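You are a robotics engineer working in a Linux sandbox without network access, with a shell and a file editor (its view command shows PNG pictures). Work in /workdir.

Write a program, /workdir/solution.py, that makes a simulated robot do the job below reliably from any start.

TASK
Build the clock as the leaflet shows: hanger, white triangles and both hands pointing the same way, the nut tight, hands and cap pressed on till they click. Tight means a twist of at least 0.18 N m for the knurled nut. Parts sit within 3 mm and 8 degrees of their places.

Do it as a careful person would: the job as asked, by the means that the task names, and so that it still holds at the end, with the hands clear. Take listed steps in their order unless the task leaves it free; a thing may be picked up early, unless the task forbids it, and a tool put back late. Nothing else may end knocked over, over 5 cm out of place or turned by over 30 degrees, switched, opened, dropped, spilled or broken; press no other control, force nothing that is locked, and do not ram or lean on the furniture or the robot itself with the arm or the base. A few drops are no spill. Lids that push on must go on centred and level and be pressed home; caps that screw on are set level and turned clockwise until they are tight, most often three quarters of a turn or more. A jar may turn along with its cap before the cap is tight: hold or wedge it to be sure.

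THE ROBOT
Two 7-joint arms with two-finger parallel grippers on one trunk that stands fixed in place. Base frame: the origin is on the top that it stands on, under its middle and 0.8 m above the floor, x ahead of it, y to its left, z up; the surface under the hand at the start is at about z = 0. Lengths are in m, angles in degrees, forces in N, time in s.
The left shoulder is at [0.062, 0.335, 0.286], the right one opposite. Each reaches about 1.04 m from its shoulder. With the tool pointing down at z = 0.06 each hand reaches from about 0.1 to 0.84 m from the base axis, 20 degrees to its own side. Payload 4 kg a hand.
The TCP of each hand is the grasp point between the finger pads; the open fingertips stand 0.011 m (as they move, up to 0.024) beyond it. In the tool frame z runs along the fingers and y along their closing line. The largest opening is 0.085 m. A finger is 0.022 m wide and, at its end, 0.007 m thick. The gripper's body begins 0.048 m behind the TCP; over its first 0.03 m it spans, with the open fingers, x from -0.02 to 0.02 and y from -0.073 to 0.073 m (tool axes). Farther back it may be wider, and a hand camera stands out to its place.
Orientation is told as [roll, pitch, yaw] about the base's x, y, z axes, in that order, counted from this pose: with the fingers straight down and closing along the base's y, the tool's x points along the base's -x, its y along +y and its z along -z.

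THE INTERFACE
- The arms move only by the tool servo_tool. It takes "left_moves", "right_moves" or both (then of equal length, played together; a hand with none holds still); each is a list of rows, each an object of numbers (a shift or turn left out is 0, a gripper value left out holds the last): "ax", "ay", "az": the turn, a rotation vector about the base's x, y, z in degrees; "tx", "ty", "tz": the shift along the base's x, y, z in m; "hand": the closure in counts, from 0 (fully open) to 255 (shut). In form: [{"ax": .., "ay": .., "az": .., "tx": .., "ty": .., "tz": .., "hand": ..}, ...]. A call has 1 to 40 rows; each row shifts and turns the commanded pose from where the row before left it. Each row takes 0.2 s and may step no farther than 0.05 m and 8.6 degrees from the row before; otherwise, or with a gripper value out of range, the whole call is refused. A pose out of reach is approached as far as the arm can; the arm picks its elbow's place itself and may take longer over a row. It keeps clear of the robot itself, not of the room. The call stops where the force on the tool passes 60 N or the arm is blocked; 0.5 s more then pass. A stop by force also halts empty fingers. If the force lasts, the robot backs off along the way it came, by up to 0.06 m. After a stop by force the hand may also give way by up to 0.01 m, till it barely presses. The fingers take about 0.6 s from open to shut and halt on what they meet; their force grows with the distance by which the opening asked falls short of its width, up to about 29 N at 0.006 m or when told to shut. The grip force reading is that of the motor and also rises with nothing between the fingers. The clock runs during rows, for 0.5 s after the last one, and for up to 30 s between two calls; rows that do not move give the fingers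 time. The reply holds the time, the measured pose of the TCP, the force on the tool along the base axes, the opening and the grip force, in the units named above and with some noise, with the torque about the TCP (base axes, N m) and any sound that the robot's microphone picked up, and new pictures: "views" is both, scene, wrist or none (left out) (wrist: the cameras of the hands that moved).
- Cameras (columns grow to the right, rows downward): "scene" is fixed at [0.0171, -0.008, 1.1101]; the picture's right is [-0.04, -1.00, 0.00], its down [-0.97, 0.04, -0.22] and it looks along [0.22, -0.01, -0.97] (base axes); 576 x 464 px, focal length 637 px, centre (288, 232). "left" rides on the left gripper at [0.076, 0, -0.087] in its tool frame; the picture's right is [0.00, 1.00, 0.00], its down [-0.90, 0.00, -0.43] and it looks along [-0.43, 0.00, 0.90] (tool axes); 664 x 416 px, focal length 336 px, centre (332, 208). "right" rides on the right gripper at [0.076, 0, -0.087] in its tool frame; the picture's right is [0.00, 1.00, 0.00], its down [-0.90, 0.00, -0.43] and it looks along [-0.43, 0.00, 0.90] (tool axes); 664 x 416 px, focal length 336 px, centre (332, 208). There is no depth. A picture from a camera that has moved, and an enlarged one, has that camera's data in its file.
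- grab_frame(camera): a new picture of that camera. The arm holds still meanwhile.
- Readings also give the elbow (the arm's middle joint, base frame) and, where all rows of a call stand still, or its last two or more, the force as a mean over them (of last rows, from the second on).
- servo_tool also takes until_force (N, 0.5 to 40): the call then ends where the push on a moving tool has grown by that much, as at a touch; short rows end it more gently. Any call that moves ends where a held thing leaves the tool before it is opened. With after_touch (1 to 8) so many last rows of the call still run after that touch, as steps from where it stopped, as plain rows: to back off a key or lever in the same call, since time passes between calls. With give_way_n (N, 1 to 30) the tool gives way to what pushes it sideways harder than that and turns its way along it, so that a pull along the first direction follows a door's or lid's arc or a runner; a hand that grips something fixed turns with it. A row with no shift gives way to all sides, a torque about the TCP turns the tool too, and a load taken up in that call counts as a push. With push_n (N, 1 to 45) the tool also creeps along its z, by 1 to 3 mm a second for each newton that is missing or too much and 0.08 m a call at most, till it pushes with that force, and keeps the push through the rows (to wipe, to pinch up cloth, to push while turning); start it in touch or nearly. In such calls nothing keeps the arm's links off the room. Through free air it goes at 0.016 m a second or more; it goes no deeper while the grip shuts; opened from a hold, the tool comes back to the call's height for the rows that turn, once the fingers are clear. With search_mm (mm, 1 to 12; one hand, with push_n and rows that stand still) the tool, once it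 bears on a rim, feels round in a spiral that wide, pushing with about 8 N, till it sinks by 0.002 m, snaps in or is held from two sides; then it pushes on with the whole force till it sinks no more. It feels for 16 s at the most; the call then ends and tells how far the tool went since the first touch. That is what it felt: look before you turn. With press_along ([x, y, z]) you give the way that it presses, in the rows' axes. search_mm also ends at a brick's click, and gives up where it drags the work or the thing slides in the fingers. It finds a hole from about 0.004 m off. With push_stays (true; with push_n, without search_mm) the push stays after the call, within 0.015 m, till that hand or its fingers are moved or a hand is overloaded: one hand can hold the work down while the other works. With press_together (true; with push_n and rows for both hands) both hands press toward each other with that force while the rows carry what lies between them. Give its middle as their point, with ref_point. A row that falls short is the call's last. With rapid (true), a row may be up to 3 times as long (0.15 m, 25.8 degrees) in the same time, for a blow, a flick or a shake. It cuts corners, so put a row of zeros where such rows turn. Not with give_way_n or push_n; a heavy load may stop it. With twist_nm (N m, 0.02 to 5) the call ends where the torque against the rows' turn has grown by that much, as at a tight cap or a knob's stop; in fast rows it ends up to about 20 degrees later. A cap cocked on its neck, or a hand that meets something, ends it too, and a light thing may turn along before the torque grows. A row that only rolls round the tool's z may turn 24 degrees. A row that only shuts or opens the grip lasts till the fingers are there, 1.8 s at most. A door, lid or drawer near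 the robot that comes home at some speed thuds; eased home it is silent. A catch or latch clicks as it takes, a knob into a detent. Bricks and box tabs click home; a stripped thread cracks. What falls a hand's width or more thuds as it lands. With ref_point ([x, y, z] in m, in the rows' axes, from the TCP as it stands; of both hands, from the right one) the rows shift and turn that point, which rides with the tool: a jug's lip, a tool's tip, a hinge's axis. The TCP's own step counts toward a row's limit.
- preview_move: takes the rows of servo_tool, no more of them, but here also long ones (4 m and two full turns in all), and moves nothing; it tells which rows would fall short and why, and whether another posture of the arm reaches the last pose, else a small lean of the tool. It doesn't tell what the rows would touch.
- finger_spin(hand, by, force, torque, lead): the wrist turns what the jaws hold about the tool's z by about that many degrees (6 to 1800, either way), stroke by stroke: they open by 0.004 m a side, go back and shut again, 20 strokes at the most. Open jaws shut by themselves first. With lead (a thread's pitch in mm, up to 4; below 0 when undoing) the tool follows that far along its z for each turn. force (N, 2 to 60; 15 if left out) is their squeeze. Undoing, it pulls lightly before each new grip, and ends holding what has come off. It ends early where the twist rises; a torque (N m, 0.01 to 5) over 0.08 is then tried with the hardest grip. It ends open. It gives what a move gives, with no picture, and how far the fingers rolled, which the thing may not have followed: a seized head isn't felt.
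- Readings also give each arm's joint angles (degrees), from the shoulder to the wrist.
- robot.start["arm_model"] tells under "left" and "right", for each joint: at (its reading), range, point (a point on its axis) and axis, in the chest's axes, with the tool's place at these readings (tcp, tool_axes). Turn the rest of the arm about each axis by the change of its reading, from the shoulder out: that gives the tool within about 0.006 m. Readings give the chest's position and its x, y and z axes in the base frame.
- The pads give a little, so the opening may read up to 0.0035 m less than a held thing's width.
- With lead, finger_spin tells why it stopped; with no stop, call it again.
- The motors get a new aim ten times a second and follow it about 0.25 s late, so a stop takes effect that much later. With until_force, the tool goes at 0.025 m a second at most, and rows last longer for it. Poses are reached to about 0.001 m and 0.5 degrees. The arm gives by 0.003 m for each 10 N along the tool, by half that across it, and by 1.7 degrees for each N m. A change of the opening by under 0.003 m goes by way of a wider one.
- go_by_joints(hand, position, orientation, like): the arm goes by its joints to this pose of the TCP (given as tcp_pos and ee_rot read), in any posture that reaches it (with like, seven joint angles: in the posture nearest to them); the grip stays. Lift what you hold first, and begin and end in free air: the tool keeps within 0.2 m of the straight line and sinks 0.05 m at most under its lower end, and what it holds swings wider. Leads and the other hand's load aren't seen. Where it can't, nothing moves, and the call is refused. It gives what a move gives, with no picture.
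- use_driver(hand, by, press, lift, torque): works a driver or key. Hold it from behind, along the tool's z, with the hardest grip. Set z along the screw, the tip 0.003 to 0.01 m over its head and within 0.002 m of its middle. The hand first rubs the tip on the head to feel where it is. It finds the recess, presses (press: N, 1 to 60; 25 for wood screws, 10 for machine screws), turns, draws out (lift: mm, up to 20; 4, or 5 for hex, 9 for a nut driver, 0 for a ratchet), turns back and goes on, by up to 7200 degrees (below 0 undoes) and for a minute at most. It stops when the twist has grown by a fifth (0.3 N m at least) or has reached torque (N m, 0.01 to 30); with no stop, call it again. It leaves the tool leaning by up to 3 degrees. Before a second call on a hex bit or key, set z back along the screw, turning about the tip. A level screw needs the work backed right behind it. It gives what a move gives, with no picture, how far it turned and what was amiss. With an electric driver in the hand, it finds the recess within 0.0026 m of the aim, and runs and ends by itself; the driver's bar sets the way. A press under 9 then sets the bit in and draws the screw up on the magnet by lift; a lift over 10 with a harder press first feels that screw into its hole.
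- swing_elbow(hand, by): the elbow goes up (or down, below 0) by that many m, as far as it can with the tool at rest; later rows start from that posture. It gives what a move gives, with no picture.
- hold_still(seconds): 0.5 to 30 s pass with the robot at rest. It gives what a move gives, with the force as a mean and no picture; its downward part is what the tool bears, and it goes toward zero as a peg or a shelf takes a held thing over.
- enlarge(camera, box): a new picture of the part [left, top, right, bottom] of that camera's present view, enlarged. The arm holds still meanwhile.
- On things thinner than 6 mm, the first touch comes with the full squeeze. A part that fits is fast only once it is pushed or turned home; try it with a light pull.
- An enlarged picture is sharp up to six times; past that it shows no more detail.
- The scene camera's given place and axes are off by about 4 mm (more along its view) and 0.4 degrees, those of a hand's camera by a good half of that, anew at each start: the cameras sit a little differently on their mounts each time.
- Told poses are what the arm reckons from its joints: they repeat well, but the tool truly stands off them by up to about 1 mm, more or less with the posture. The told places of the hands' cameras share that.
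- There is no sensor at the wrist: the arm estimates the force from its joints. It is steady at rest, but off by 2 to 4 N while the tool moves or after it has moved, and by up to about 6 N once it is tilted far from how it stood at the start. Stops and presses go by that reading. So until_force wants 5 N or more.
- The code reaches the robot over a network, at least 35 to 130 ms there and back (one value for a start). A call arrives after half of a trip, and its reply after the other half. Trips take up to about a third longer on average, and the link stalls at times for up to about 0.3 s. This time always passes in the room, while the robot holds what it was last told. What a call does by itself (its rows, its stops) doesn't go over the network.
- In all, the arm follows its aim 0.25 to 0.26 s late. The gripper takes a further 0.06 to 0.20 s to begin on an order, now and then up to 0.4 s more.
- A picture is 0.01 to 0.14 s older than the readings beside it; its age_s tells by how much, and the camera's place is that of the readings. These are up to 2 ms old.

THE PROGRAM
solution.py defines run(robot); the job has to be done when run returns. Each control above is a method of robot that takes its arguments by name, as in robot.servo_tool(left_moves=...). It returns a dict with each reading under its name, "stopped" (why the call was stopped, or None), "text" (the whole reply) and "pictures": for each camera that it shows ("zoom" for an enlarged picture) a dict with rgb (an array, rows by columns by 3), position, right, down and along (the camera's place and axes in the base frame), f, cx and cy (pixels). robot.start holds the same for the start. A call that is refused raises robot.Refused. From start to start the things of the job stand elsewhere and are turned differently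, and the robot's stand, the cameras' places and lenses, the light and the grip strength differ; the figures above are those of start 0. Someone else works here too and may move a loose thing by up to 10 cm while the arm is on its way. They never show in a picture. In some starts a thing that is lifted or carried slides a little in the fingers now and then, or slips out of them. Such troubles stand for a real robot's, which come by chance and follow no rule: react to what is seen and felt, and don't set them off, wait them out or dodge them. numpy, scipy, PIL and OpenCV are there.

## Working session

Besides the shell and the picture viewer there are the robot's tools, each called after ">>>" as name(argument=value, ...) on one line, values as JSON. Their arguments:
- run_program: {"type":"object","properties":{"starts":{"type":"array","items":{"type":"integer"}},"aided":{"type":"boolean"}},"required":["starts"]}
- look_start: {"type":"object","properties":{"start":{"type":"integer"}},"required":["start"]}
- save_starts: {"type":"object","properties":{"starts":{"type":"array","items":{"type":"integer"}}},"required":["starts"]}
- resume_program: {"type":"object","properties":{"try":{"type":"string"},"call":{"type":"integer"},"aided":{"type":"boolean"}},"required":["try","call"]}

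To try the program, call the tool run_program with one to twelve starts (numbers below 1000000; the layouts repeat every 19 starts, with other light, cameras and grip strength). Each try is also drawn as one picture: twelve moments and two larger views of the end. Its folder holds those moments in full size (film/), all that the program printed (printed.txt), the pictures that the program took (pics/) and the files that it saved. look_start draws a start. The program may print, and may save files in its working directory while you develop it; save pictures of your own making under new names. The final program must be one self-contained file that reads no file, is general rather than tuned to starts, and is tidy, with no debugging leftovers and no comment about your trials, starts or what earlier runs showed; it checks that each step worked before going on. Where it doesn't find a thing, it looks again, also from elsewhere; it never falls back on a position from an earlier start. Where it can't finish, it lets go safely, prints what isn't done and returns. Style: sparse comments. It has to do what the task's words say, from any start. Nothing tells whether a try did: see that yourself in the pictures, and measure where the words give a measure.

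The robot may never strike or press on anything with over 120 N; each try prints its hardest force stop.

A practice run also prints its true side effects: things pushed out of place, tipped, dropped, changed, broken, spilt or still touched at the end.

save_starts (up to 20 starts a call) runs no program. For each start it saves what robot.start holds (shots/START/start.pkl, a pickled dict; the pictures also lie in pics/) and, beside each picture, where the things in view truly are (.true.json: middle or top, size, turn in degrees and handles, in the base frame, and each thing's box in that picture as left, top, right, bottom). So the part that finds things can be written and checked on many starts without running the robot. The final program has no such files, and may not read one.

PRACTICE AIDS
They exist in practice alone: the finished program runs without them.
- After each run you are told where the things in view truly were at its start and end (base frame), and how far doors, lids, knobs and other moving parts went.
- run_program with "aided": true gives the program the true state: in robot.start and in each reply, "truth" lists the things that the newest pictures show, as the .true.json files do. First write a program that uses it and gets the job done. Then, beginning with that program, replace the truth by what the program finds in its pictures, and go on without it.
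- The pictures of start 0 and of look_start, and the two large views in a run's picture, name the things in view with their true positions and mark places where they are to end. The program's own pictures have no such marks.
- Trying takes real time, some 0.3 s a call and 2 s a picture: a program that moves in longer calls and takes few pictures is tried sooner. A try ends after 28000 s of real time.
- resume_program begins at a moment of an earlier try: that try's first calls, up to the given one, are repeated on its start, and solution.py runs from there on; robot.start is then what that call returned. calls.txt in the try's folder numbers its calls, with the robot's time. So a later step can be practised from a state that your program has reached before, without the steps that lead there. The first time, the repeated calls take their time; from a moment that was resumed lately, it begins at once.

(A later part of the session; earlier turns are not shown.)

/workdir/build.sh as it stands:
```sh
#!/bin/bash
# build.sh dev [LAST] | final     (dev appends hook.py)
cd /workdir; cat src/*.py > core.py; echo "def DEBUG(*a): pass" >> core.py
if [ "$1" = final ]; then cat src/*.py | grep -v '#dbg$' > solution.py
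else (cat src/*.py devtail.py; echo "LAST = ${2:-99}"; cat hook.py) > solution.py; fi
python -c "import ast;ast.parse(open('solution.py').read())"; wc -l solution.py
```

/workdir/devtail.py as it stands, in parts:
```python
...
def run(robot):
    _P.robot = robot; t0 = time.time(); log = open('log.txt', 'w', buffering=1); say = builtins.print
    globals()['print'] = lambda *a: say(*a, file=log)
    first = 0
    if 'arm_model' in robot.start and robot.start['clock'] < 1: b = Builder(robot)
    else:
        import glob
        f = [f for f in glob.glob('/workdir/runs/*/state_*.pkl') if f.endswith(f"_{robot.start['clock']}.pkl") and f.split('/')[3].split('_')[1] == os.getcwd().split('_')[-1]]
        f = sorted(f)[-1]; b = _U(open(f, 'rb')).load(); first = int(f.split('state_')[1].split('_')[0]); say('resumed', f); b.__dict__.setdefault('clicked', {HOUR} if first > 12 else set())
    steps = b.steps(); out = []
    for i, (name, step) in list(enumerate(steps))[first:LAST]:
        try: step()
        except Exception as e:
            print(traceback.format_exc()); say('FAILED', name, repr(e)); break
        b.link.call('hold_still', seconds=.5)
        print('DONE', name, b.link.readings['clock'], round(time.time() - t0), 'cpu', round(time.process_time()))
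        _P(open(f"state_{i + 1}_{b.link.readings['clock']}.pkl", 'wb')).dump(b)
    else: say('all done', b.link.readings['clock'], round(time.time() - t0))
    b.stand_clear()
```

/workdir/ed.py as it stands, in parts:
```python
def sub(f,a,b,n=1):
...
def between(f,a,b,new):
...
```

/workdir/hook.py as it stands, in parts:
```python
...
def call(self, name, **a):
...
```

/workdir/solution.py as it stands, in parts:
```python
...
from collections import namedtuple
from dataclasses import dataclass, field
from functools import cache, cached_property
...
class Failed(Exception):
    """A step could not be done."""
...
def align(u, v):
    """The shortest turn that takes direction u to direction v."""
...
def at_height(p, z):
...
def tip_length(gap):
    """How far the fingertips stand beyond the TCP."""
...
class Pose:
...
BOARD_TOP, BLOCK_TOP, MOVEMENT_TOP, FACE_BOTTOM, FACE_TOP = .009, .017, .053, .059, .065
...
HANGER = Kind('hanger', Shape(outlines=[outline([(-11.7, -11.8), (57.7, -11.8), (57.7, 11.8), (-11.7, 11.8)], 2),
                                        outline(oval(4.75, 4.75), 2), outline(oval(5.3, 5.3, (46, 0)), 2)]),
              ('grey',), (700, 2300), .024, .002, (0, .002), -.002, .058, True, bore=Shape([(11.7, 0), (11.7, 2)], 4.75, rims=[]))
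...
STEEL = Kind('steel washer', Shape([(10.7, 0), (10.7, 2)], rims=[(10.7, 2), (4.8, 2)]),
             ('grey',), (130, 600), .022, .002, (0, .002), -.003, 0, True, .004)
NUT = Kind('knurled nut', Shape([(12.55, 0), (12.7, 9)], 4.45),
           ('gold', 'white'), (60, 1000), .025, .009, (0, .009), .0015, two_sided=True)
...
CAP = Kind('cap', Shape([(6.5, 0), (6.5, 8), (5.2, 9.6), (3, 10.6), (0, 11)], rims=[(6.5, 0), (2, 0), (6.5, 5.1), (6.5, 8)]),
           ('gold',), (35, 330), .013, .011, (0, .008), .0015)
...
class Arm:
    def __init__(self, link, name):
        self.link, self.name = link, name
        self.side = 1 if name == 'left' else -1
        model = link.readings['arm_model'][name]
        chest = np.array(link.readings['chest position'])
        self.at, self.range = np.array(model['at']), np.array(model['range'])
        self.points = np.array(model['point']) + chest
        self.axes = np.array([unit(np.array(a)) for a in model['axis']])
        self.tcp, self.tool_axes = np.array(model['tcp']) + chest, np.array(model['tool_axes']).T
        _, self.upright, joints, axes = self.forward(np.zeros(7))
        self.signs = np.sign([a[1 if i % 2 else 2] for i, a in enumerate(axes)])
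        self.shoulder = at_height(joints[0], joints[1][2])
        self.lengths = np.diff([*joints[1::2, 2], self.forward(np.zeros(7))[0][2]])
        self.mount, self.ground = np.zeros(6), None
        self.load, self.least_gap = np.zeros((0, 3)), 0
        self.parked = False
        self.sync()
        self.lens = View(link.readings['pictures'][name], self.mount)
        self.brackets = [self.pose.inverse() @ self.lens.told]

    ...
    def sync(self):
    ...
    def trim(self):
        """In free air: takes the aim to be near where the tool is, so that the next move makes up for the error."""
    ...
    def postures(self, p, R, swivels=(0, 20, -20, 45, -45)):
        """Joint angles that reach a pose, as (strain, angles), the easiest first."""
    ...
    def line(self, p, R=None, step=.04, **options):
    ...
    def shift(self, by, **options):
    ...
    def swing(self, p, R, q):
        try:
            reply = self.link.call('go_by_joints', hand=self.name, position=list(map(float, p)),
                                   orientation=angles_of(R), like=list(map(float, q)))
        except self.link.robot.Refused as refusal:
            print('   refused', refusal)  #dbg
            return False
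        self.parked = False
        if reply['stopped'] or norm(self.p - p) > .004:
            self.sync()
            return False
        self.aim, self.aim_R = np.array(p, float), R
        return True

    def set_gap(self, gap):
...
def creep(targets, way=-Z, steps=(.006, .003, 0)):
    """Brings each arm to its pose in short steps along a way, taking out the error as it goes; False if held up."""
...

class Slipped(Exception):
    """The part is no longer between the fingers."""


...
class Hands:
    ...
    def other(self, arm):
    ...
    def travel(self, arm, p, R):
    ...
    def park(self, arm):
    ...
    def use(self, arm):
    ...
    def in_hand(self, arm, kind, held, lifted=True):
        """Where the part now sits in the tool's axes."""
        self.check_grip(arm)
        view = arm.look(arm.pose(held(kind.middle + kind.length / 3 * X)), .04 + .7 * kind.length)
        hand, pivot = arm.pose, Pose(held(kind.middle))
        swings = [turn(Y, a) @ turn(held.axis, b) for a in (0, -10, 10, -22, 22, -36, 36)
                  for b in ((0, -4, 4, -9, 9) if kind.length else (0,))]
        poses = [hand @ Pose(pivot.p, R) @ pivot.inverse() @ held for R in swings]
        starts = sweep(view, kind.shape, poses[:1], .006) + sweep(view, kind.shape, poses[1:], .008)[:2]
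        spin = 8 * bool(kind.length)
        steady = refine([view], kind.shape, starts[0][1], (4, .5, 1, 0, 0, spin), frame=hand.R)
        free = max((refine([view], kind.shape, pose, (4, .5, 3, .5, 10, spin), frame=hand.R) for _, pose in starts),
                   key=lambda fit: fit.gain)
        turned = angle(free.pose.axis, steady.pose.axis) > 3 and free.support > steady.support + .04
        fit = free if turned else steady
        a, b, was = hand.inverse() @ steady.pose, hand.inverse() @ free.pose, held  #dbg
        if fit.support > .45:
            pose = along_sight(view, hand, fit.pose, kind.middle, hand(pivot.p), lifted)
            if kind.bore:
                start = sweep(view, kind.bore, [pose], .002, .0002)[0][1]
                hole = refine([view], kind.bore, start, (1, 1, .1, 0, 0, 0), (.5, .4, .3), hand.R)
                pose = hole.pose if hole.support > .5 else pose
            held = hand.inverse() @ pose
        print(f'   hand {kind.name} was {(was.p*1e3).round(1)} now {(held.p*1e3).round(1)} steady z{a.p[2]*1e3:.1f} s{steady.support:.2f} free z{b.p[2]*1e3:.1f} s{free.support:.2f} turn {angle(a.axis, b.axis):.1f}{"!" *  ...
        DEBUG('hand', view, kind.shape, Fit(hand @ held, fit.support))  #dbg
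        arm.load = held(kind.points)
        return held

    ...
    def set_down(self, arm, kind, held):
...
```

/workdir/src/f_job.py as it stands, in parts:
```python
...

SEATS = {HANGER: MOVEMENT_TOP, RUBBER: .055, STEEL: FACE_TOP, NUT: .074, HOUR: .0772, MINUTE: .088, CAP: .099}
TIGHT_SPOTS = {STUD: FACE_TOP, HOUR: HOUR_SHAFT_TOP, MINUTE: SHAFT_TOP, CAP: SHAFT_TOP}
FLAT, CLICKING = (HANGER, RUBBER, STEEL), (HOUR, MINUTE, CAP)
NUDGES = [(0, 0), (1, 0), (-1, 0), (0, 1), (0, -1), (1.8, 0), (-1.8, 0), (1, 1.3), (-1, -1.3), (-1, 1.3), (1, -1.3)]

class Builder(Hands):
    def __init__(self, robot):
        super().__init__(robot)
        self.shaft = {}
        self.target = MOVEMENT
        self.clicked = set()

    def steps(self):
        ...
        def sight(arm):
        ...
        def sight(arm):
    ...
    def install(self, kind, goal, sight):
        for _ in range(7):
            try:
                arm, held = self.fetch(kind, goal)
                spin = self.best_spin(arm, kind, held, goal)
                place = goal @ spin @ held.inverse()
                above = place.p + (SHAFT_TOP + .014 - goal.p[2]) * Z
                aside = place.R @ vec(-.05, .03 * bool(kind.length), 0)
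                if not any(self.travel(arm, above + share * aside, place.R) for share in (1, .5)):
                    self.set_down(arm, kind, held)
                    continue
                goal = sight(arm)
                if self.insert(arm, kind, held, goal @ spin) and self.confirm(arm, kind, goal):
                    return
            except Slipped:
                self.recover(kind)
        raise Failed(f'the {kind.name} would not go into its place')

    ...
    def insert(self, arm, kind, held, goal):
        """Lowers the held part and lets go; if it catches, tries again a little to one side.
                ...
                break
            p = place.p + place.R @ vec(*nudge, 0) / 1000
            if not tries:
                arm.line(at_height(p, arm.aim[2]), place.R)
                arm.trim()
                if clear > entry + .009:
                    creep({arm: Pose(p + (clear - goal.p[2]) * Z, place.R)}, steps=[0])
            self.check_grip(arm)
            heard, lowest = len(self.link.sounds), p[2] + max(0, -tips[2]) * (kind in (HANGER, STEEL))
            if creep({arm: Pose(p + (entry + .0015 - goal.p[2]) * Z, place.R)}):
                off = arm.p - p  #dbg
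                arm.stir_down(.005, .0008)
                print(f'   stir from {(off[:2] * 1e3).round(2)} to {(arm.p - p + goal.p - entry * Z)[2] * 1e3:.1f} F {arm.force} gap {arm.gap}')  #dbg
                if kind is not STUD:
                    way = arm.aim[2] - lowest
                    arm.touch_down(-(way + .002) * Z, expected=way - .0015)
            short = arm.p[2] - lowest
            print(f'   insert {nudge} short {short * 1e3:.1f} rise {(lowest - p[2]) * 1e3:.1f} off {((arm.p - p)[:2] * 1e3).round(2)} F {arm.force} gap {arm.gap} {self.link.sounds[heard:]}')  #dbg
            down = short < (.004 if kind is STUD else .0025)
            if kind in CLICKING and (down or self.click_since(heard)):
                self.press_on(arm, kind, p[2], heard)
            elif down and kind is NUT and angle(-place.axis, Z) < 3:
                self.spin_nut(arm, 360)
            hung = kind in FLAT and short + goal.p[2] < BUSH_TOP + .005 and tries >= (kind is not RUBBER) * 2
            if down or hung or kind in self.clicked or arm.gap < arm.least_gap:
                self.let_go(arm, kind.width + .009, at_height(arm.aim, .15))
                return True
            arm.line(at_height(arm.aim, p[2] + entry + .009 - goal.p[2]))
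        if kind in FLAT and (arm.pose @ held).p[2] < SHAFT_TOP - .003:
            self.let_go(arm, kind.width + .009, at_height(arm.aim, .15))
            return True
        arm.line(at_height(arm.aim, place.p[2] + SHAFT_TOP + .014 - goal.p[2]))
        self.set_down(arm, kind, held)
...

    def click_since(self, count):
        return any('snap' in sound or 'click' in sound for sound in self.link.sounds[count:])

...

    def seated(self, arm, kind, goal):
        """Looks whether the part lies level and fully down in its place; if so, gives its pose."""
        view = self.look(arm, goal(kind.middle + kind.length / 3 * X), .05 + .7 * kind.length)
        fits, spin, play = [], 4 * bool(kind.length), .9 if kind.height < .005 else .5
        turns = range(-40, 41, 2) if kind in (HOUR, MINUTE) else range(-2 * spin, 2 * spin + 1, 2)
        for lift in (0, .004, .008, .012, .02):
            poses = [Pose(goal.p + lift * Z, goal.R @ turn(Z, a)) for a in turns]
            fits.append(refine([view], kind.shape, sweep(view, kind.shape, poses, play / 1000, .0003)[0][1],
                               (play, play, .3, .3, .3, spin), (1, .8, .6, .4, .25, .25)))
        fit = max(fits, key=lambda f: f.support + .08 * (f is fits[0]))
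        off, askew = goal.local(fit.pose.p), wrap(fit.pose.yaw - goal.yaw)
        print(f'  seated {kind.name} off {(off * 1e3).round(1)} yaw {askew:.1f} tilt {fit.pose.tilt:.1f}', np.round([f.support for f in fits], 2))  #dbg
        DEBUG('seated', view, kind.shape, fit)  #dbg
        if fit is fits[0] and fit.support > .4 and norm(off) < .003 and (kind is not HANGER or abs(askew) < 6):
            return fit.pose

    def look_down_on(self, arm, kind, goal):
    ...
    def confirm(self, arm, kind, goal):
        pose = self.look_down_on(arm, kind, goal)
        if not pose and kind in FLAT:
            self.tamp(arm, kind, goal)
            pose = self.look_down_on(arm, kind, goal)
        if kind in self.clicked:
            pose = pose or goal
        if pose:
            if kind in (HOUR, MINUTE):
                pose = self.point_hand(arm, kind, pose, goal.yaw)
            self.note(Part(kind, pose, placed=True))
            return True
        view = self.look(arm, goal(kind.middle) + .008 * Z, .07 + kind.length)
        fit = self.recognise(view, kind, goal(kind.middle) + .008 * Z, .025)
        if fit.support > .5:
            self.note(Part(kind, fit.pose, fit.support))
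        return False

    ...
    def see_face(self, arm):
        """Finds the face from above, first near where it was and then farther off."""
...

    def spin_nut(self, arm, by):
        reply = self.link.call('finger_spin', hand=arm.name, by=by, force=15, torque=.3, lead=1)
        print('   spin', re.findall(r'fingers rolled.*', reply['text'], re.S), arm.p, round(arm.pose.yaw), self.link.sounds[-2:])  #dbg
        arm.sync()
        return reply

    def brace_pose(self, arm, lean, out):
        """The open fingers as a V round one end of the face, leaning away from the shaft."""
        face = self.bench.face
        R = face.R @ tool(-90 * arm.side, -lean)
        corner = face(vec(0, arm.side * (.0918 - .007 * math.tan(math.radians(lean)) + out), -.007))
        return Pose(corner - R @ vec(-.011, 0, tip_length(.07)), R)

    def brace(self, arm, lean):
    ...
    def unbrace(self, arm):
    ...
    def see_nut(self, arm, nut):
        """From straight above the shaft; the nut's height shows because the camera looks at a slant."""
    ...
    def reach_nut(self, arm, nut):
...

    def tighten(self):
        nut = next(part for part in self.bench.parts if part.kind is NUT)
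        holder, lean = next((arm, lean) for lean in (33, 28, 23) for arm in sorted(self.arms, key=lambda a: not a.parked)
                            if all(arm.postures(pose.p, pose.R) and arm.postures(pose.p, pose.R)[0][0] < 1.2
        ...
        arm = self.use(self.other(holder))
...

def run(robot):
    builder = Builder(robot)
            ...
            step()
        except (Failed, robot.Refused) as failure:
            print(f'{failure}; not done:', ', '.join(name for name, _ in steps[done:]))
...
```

```bash
cd /workdir; cat src/b_fit.py | sed -n 1,308p
```

```text
# ---------------------------------------------------------------- shapes, and finding them in pictures

@dataclass
class Pose:
    p: np.ndarray
    R: np.ndarray = field(default_factory=lambda: np.eye(3))

    axis = property(lambda self: self.R[:, 2])
    tilt = property(lambda self: angle(self.axis, Z))
    yaw = property(lambda self: heading(self.R[:, 0]))

    def __call__(self, points):
        return points @ self.R.T + self.p

    def __matmul__(self, other):
        return Pose(self(other.p), self.R @ other.R)

    def local(self, points):
        return (points - self.p) @ self.R

    def inverse(self):
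        return Pose(-self.p @ self.R, self.R.T)

    def upright(self):
        return Pose(self.p, align(self.axis, Z) @ self.R)


def oval(a, b, centre=(0, 0), n=28):
    t = np.linspace(0, 2 * np.pi, n, endpoint=False)
    return np.c_[a * np.cos(t), b * np.sin(t)] + centre


def outline(corners, z, facing=None, step=1.5):
    """Edge samples along a counter-clockwise polygon (mm), as rows of place, span and two face normals."""
    corners = np.c_[corners, np.full(len(corners), z)]
    rows = []
    for a, b in zip(corners, np.roll(corners, -1, 0)):
        n = max(1, round(norm(b - a) / step))
        side = np.cross(unit(b - a), Z)
        faces = (Z, Z) if facing is None else (facing * Z, side)
        rows += [np.r_[(a + (b - a) * (i + .5) / n) / 1000, (b - a) / n / 1000, *faces] for i in range(n)]
    return np.array(rows)


def plate(corners, bottom, top, step=1.5):
    return np.r_[outline(corners, top, 1, step), outline(corners, bottom, -1, step)]


class Shape:
    """A turned body, given as (radius, height) in mm from the bottom up, with a bore and flat outlines."""

    def __init__(self, profile=(), bore=0.0, outlines=(), rims=None):
        self.profile, self.bore = np.array(profile, float).reshape(-1, 2) / 1000, bore / 1000
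        self.lines = np.concatenate([np.zeros((0, 12)), *outlines])
        rims = list(profile if rims is None else rims)
        rims += [(bore, profile[0][1]), (bore, profile[-1][1])] if bore else []
        self.rims = np.concatenate([np.zeros((0, 12))] + [
            outline(oval(r, r, n=max(14, round(4 * r))) / math.cos(math.pi / max(14, round(4 * r))), z, step=9)
            for r, z in rims if r > 0])

    def body(self):
        alone = copy.copy(self)
        alone.lines = self.lines[:0]
        return alone

    def edges(self, eye):
        """Places and spans of the edges that an eye at this place, in the shape's own axes, can see."""
        to_eye = eye - self.lines[:, :3]
        facing = np.maximum(np.sum(to_eye * self.lines[:, 6:9], 1), np.sum(to_eye * self.lines[:, 9:], 1)) > 0
        rows = [self.lines[facing, :6], self.rims[:, :6]]
        if not len(self.profile):
            return rows[0][:, :3], rows[0][:, 3:]
        far = max(norm(eye[:2]), 1e-6)
        for (r0, z0), (r1, z1) in zip(self.profile, self.profile[1:]):
            cosine = (r0 + (eye[2] - z0) * (r1 - r0) / max(z1 - z0, 1e-9)) / far
            if z1 > z0 and abs(cosine) < 1:
                n = max(1, round((z1 - z0) / .0015))
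                for a in math.atan2(eye[1], eye[0]) + vec(1, -1) * math.acos(cosine):
                    low, high = (vec(r * math.cos(a), r * math.sin(a), z) for r, z in ((r0, z0), (r1, z1)))
                    span = (high - low) / n
                    rows.append(np.c_[low + np.outer(np.arange(n) + .5, span), np.tile(span, (n, 1))])
        rows = np.concatenate(rows)
        ways = eye - rows[:, :3]
        ways /= np.linalg.norm(ways, axis=1, keepdims=True)
        steps = rows[:, None, :3] + ways[:, None] * MARCH[:, None]
        r, (radii, heights) = np.hypot(steps[..., 0], steps[..., 1]), self.profile.T
        outer = np.minimum(np.interp(steps[..., 2] - 6e-5, heights, radii, 0, 0),
                           np.interp(steps[..., 2] + 6e-5, heights, radii, 0, 0))
        seen = ~((r < outer - 6e-5) & (r > self.bore + 6e-5)).any(1)
        return rows[seen, :3], rows[seen, 3:]


MARCH = np.geomspace(.0003, .05, 26)


class View:
    """A picture and its camera; mount is how the camera sits off its told place, in its own axes."""

    def __init__(self, picture, mount, ground=None):
        self.rgb, self.ground = picture['rgb'], ground
        self.f, self.centre = picture['f'], vec(picture['cx'], picture['cy']) - .5
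        self.told = Pose(np.array(picture['position']), np.array([picture[k] for k in ('right', 'down', 'along')]).T)
        self.hidden = np.zeros(self.rgb.shape[:2], np.uint8)
        self.set_mount(mount)

    def set_mount(self, mount):
        self.camera = self.told @ Pose(mount[:3], turn(mount[3:]))

    def project(self, points):
        local = self.camera.local(points)
        return self.centre + self.f * local[..., :2] / np.maximum(local[..., 2:], 1e-3)

    def on_level(self, pixels, z):
        flat = (pixels - self.centre) / self.f
        rays = np.concatenate([flat, np.ones_like(flat[..., :1])], -1) @ self.camera.R.T
        return self.camera.p + rays * (z - self.camera.p[2]) / np.minimum(rays[..., 2:], -.05)

    def scale(self, p):
        """Pixels to the metre at a place."""
        return self.f / max(self.camera.local(p)[2], .01)

    def shows(self, pixels, margin=3):
        h, w = self.hidden.shape
        u, v = np.clip(pixels, 0, (w - 1, h - 1)).astype(int).T
        return (u >= margin) & (u < w - margin) & (v >= margin) & (v < h - margin) & (self.hidden[v, u] == 0)

    def hull(self, points):
        return cv2.convexHull(np.clip(self.project(points), -9999, 9999).astype(np.int32))

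    def hide(self, points):
        cv2.fillConvexPoly(self.hidden, self.hull(points), 1)

    @cached_property
    def tones(self):
        """Colours on a scale where an edge in shadow counts nearly as much as one in light."""
        return cv2.GaussianBlur(np.log(self.rgb.astype(np.float32) + 40), (0, 0), 1.0)

    @cached_property
    def tint(self):
        """How much redder and bluer than green each pixel is."""
        logs = np.log(cv2.GaussianBlur(self.rgb.astype(np.float32), (0, 0), .8) + 12)
        return logs[..., ::2] - logs[..., 1:2]

    @cached_property
    def table_tint(self):
        some = self.tint[:260:4, ::4].reshape(-1, 2)
        warmth = some[:, 0] - some[:, 1]
        return np.median(some[warmth > np.percentile(warmth, 70) - .15], 0)

    @cached_property
    def colours(self):
        red, blue = np.moveaxis(self.tint - (self.table_tint if self.ground is None else self.ground), -1, 0)
        light = self.rgb[..., 1] / np.median(self.rgb[:260:4, ::4, 1])
        grey = (blue - red > .22) & (blue < .5) & (red < .02) & (red > -.3)
        return {'white': grey & (light > 1.05), 'grey': grey & (light > .5),
                'gold': (blue < -.16) & (red < .22) & (red > -.2) & (red + .35 * blue < 0),
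                'orange': (red > .17) & (blue < .02) & (red - blue > .28),
                'red': (red > .4) & (blue > -.1) & (blue < .35), 'dark': grey,
                'table': (np.abs(red) < .11) & (np.abs(blue + .02) < .14) & (light > .3)}

    def sample(self, image, pixels):
        pixels = pixels.astype(np.float32)
        return cv2.remap(image, pixels[..., 0], pixels[..., 1], cv2.INTER_LINEAR, borderMode=cv2.BORDER_REPLICATE)

    def trace(self, shape, pose):
        """The shape's edges in this picture: its points, their pixels, directions and lengths in mm."""
        points, spans = shape.edges(pose.local(self.camera.p))
        pixels = self.project(pose(points))
        ways = self.project(pose(points + spans)) - pixels
        lengths = np.maximum(np.linalg.norm(ways, axis=1), 1e-6)
        return points, pixels, ways / lengths[:, None], 1000 * lengths / self.scale(pose.p)

    def match(self, shape, pose, reach):
        """For each edge point the likeliest edge of the picture within reach pixels."""
        points, pixels, ways, lengths = self.trace(shape, pose)
        keep = self.shows(pixels)
        if keep.sum() < 8:
            return None
        points, pixels, ways, lengths = points[keep], pixels[keep], ways[keep], lengths[keep]
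        normals = ways[:, ::-1] * (1, -1)
        offsets = np.arange(-math.ceil(reach) - 2, math.ceil(reach) + 3)
        across = pixels[:, None] + normals[:, None] * offsets[:, None]
        strips = [self.sample(self.tones, across + ways[:, None] * k) for k in (-2, 0, 2)]
        mean = sum(strips) / 3
        slope = np.linalg.norm(mean[:, 2:] - mean[:, :-2], axis=2) / 2
        sideways = np.linalg.norm(strips[2] - strips[0], axis=2)[:, 1:-1] / 4
        before, here, after = slope[:, :-2], slope[:, 1:-1], slope[:, 2:]
        clear = np.maximum(here - 1.5 * sideways[:, 1:-1], 0) * (here >= np.maximum(before, after))
        at = offsets[2:-2] + np.clip((before - after) / np.minimum(2 * (before + after - 2 * here), -1e-9), -.5, .5)
        best = np.arange(len(points)), np.argmax(np.sqrt(clear) * np.exp(-(at / reach) ** 2), 1)
        strength = clear[best] ** 2 / (clear[best] ** 2 + FAINT_EDGE ** 2)
        return Match(points, normals, pixels + normals * at[best][:, None], at[best], strength, lengths)

    def directions(self, shrink):
        """A shrunken picture of edge strength times (cos, sin) of twice the edge's angle."""
        small = cv2.resize(self.tones, None, fx=shrink, fy=shrink, interpolation=cv2.INTER_AREA)
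        gx, gy = (cv2.Sobel(small, -1, dx, 1 - dx) / 8 for dx in (1, 0))
        doubled = np.dstack([(gx * gx - gy * gy).sum(2), (2 * gx * gy).sum(2)])
        doubled /= (gx * gx + gy * gy).sum(2)[..., None] + (2 * FAINT_EDGE) ** 2
        doubled[cv2.resize(self.hidden, small.shape[1::-1], interpolation=cv2.INTER_NEAREST) > 0] = 0
        return cv2.GaussianBlur(doubled, (0, 0), .8)


FAINT_EDGE = .008
Match = namedtuple('Match', 'points normals targets offsets strength lengths')


@dataclass
class Fit:
    pose: Pose
    support: float = 0.0
    gain: float = -1e3


def sweep(view, shape, poses, radius, grain=.0005, within=None):
    """Slides each pose over the picture, by up to radius; returns (score, pose) at the best shift of each."""
    shrink = min(1.0, 1 / (grain * view.scale(poses[0].p)))
    field_ = view.directions(shrink)
    if within is not None:
        near = cv2.resize(within.astype(np.float32), field_.shape[1::-1], interpolation=cv2.INTER_AREA)
        field_ *= .2 + .8 * cv2.dilate(near, np.ones((7, 7), np.uint8))[..., None]
    n = math.ceil(radius * view.scale(poses[0].p) * shrink)
    pad = n + 300
    field_ = cv2.copyMakeBorder(field_, pad, pad, pad, pad, cv2.BORDER_CONSTANT)
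    found = []
    for pose in poses:
        _, pixels, ways, lengths = view.trace(shape, pose)
        cells = np.round((pixels + .5) * shrink - .5).astype(int) + pad
        keep = np.all((cells >= n) & (cells < np.array(field_.shape[1::-1]) - n), 1)
        if not keep.any():
            continue
        cells, (wx, wy), lengths = cells[keep], ways[keep].T, lengths[keep]
        low, high = cells.min(0), cells.max(0) + 1
        stencil = np.zeros((*(high - low)[::-1], 2), np.float32)
        np.add.at(stencil, tuple((cells - low).T[::-1]), np.c_[wy * wy - wx * wx, -2 * wx * wy] * lengths[:, None])
        scores = cv2.matchTemplate(field_[low[1] - n:high[1] + n, low[0] - n:high[0] + n], stencil, cv2.TM_CCORR)
        _, score, _, at = cv2.minMaxLoc(scores)
        shift = (np.array(at) - n) / shrink
        moved = view.on_level(view.project(pose.p) + shift, pose.p[2]) if radius else pose.p
        found.append((score - .25 * lengths.sum(), Pose(moved, pose.R)))
    return sorted(found, key=lambda f: -f[0])


def refine(views, shape, pose, leeway, reaches=(1.5, 1.0, .6, .4, .25, .25), frame=np.eye(3)):
    """Pulls the shape onto the pictures' edges. leeway: how free it is along (mm) and about (degrees) frame's axes."""
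    spread = np.maximum(leeway, 1e-4) * np.repeat([.001, math.pi / 180], 3)
    basis = np.kron(np.eye(2), frame) * spread
    total = np.zeros(6)
    for reach in reaches:
        rows, errors, weights = [], [], []
        for view in views:
            pixels = max(2.0, reach * view.scale(pose.p) / 1000)
            m = view.match(shape, pose, pixels)
            if m is None:
                continue
            local = view.camera.local(pose(m.points))
            pull = np.c_[m.normals, -np.sum(m.normals * local[:, :2], 1) / local[:, 2]] * view.f / local[:, 2:]
            pull = pull @ view.camera.R.T
            rows.append(np.c_[pull, np.cross(pose(m.points) - pose.p, pull)] @ basis / pixels)
            errors.append(m.offsets / pixels)
            weights.append(m.strength * m.lengths)
        if not rows:
            return Fit(pose)
        J, e, w = map(np.concatenate, (rows, errors, weights))
        step = np.zeros(6)
        for _ in range(4):
            weighted = J.T * (w / (1 + (2.5 * (e - J @ step)) ** 2) ** 2)
            step = np.linalg.solve(weighted @ J + np.eye(6), weighted @ e - total)
        total += step
        move = basis @ step
        pose = Pose(pose.p + move[:3], turn(np.degrees(move[3:])) @ pose.R)
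    return rate(views, shape, pose)


def rate(views, shape, pose):
    """support: the share of the shape's edges that the pictures bear out; gain: their length, less the rest."""
    borne = length = 0.0
    for view in views:
        pixels = max(1.5, .00025 * view.scale(pose.p))
        m = view.match(shape, pose, pixels)
        if m is not None:
            borne += np.sum(m.strength * np.exp(-(m.offsets / pixels) ** 4) * m.lengths)
            length += m.lengths.sum()
    return Fit(pose, borne / length, borne - .4 * length) if length else Fit(pose)


def calibrate(views, shape, poses):
    """The camera's mount, and the upright shape's pose, that make the views agree. poses: its fit in each view."""
    matches = [view.match(shape, pose, 2.5) for view, pose in zip(views, poses)]
    start = Pose(at_height(np.mean([pose.p for pose in poses], 0), MOVEMENT_TOP), poses[0].upright().R)
    units = vec(.002, .002, .007, .2, .2, .2)

    def placed(x):
        return Pose(start.p + vec(x[6], x[7], 0) / 100, turn(Z, 5 * x[8]) @ start.R)

    def errors(x):
        found = [x]
        for view, m, sag in zip(views, matches, x[9:].reshape(-1, 3)):
            view.set_mount(x[:6] * units)
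            across = np.sum((view.project(placed(x)(m.points) + sag * .0001) - m.targets) * m.normals, 1)
            found.append(across * m.strength * .5 / (1 + m.offsets ** 2))
        return np.concatenate(found)

    x = least_squares(errors, np.zeros(9 + 3 * len(views)), method='lm').x
    errors(x)
    return x[:6] * units, placed(x)
```

```bash
cd /workdir; for f in runs/*/log.txt; do if grep -q "stop finger_spin" $f; then echo $f $(grep "gripped" $f | awk '{print $5}' | tr '\n' ' '); grep "stop finger_spin" $f; fi; done | tail -30
```

```text
runs/024_start10/log.txt 21.6 11.3 7.5 13.4 21.3 10.4 20.0 20.9 19.2 19.4 19.2 18.6 18.9 18.4 17.9 18.9
   stop finger_spin it turns too hard, or the strokes slip, at about 0.24 N m
runs/024_start5/log.txt 40.8 20.4 29.4 41.9 27.8 16.6 40.9 41.2 36.2 29.4 30.3 29.7
   stop finger_spin the twist at the wrist rose to the torque asked for
```

```bash
cd /workdir; : > hook.py; cat > /tmp/e1.py <<'EOF'
from ed import *
sub('f_job', "CAP: .099}", "CAP: .0985}")
sub('f_job', """NUDGES = [""", """NUT_TWIST, ENOUGH_TWIST = .3, .2
NUDGES = [""")
sub('f_job', """                goal = sight(arm)
                if self.insert(arm, kind, held, goal @ spin) and self.confirm(arm, kind, goal):
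""", """                goal = sight(arm)
                self.link.sounds.clear()
                if self.insert(arm, kind, held, goal @ spin) and self.confirm(arm, kind, goal):
""")
sub('f_job', """        self.clicked = set()
""", "")
sub('f_job', """            heard, lowest = len(self.link.sounds), p[2] + max(0, -tips[2]) * (kind in (HANGER, STEEL))
""", """            lowest = p[2] + max(0, -tips[2]) * (kind in (HANGER, STEEL))
""")
sub('f_job', "gap {arm.gap} {self.link.sounds[heard:]}')  #dbg\n            down", "gap {arm.gap} {self.link.sounds}')  #dbg\n            down")
sub('f_job', """            if kind in CLICKING and (down or self.click_since(heard)):
                self.press_on(arm, kind, p[2], heard)
""", """            if kind in CLICKING and (down or self.clicked(kind)):
                self.press_on(arm, kind, p[2])
""")
sub('f_job', "if down or hung or kind in self.clicked or", "if down or hung or self.clicked(kind) or")
between('f_job', "    def click_since(self, count):", "    def seated(self", '''    def clicked(self, kind):
        return kind in CLICKING and any('snap' in sound or 'click' in sound for sound in self.link.sounds)

    def press_on(self, arm, kind, seat):
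        """Presses until the part clicks. The push stays: a clock that is lifted and dropped throws its studs."""
        level = min(arm.p[2], seat)
        arm.trim()
        for depth in (.0015, .003, .0045):
            arm.line(at_height(arm.aim, level - depth), step=.001)
            print(f'   press {depth} at {(arm.p[2] - seat) * 1e3:.1f} F {arm.force} {self.link.sounds}')  #dbg
            if self.clicked(kind):
                return

    def press_home(self, arm, kind, pose):
        """Presses with the fingertips on top of a part that is on the shaft but has not clicked."""
        gap = .0075 * (kind is not CAP)
        arm.set_gap(gap)
        R = align(arm.aim_R[:, 2], -Z) @ arm.aim_R
        top = pose.p + (kind.height + tip_length(gap)) * Z
        if self.travel(arm, at_height(top, .16), R):
            creep({arm: Pose(top + .004 * Z, R)}, steps=(.012, .005, 0))
            for depth in np.arange(.001, .0081, .001):
                pushed = not arm.line(at_height(arm.aim, top[2] - depth), step=.001, until_force=25)
                print(f'   home {depth:.3f} at {(arm.p[2] - top[2]) * 1e3:.1f} F {arm.force} {self.link.sounds}')  #dbg
                if pushed or self.clicked(kind):
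                    break
            arm.shift(.012 * Z, step=.002)
        arm.line(at_height(arm.aim, .15))
        arm.set_gap(kind.width + .015)

''')
sub('f_job', """        if kind in self.clicked:
            pose = pose or goal
        if pose:
""", """        if pose and kind in CLICKING and not self.clicked(kind):
            self.press_home(arm, kind, pose)
            if not self.clicked(kind):
                print(f'the {kind.name} is pressed home, but no click was heard')
            pose = self.look_down_on(arm, kind, goal)
        if self.clicked(kind):
            pose = pose or goal
        if pose:
""")
between('f_job', "    def spin_nut(self, arm, by):", "    def brace_pose(", '''    def spin_nut(self, arm, by):
        """Gives the twist at which the nut stalled, or 0 if it still turns."""
        reply = self.link.call('finger_spin', hand=arm.name, by=by, force=15, torque=NUT_TWIST, lead=1)
        print('   spin', re.findall(r'fingers rolled.*', reply['text'], re.S), arm.p, round(arm.pose.yaw), self.link.sounds[-2:])  #dbg
        arm.sync()
        why = reply['stopped'] or ''
        return NUT_TWIST if 'torque asked' in why else max(map(float, re.findall(r'(\\d\\.\\d+) N m', why)), default=0)

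''')
between('f_job', "    def tighten(self):", "def run(robot):", '''    def choose_holder(self):
        for lean in (33, 28, 23):
            for arm in sorted(self.arms, key=lambda arm: not arm.parked):
                pose = self.brace_pose(arm, lean, 0)
                if any(strain < 1.2 for strain, _ in arm.postures(pose.p, pose.R)):
                    return arm, lean
        raise Failed('no hand can hold the face')

    def screw_down(self, arm):
        """Turns the nut until it has stalled twice running; gives the higher twist."""
        twists = [0]
        for _ in range(8):
            twists.append(self.spin_nut(arm, 90 if twists[-1] else 1800))
            if min(twists[-2:]) > 0 and max(twists[-2:]) >= ENOUGH_TWIST:
                break
        return max(twists[-2:])

    def tighten(self):
        """One hand keeps the face from turning along while the other spins the nut."""
        nut = next(part for part in self.bench.parts if part.kind is NUT)
        holder, lean = self.choose_holder()
        arm = self.use(self.other(holder))
        self.see_face(arm)
        print('  holder', holder.name, lean)  #dbg
        for _ in range(3):
            self.reach_nut(arm, nut)
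            if not self.brace(holder, lean):
                raise Failed('the face cannot be held')
            twist = self.screw_down(arm)
            self.unbrace(holder)
            arm.line(at_height(arm.aim, .15))
            self.see_nut(arm, nut)
            self.see_face(self.use(arm))
            if twist >= .18 and nut.pose.p[2] < FACE_TOP + .005:
                print(f'the nut is tight at about {twist} N m')
                return
        raise Failed('the nut would not go tight')

    def stand_clear(self):
        """Puts down whatever is still held and takes both hands away."""
        for arm in self.arms:
            arm.sync()
            if not arm.parked:
                arm.line(at_height(arm.p, max(arm.p[2], .16)))
        for arm in self.arms:
            if len(arm.load):
                with suppress(Failed):
                    self.set_down(arm, *arm.holding)
            self.park(arm)


''')
sub('f_job', "except (Failed, robot.Refused) as failure:", "except Exception as failure:")
sub('a_base', "from dataclasses", "from contextlib import suppress\nfrom dataclasses")
sub('e_hands', "class Slipped(Exception):", "class Slipped(Failed):")
sub('e_hands', "        arm.load = held(kind.points)\n        return held", "        arm.load, arm.holding = held(kind.points), (kind, held)\n        return held")
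sub('c_arm', "self.load, self.least_gap = np.zeros((0, 3)), 0", "self.load, self.holding, self.least_gap = np.zeros((0, 3)), None, 0")
sub('c_arm', """        except self.link.robot.Refused as refusal:
            print('   refused', refusal)  #dbg
""", """        except self.link.robot.Refused:
            print('   refused', sys.exc_info()[1])  #dbg
""")
EOF
python /tmp/e1.py; sed -i "s/; b.__dict__.setdefault('clicked', {HOUR} if first > 12 else set())//" devtail.py; grep -n "heard\|clicked" src/f_job.py; cat ed.py; ./build.sh dev 99; python -m pyflakes solution.py 2>/dev/null | head
```

```text
196:            if kind in CLICKING and (down or self.clicked(kind)):
201:            if down or hung or self.clicked(kind) or arm.gap < arm.least_gap:
212:    def clicked(self, kind):
222:            if self.clicked(kind):
226:        """Presses with the fingertips on top of a part that is on the shaft but has not clicked."""
236:                if pushed or self.clicked(kind):
309:        if pose and kind in CLICKING and not self.clicked(kind):
311:            if not self.clicked(kind):
312:                print(f'the {kind.name} is pressed home, but no click was heard')
314:        if self.clicked(kind):
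def sub(f,a,b,n=1):
    f='/workdir/src/'+[x for x in __import__('os').listdir('/workdir/src') if x.startswith(f)][0]
    s=open(f).read(); assert s.count(a)>=1,(f,a); assert n==0 or s.count(a)==1,('many',a); open(f,'w').write(s.replace(a,b))
def between(f,a,b,new):
    f='/workdir/src/'+[x for x in __import__('os').listdir('/workdir/src') if x.startswith(f)][0]
    s=open(f).read(); i=s.index(a); j=s.index(b,i+1) if b else len(s); open(f,'w').write(s[:i]+new+s[j:])
2056 solution.py
```

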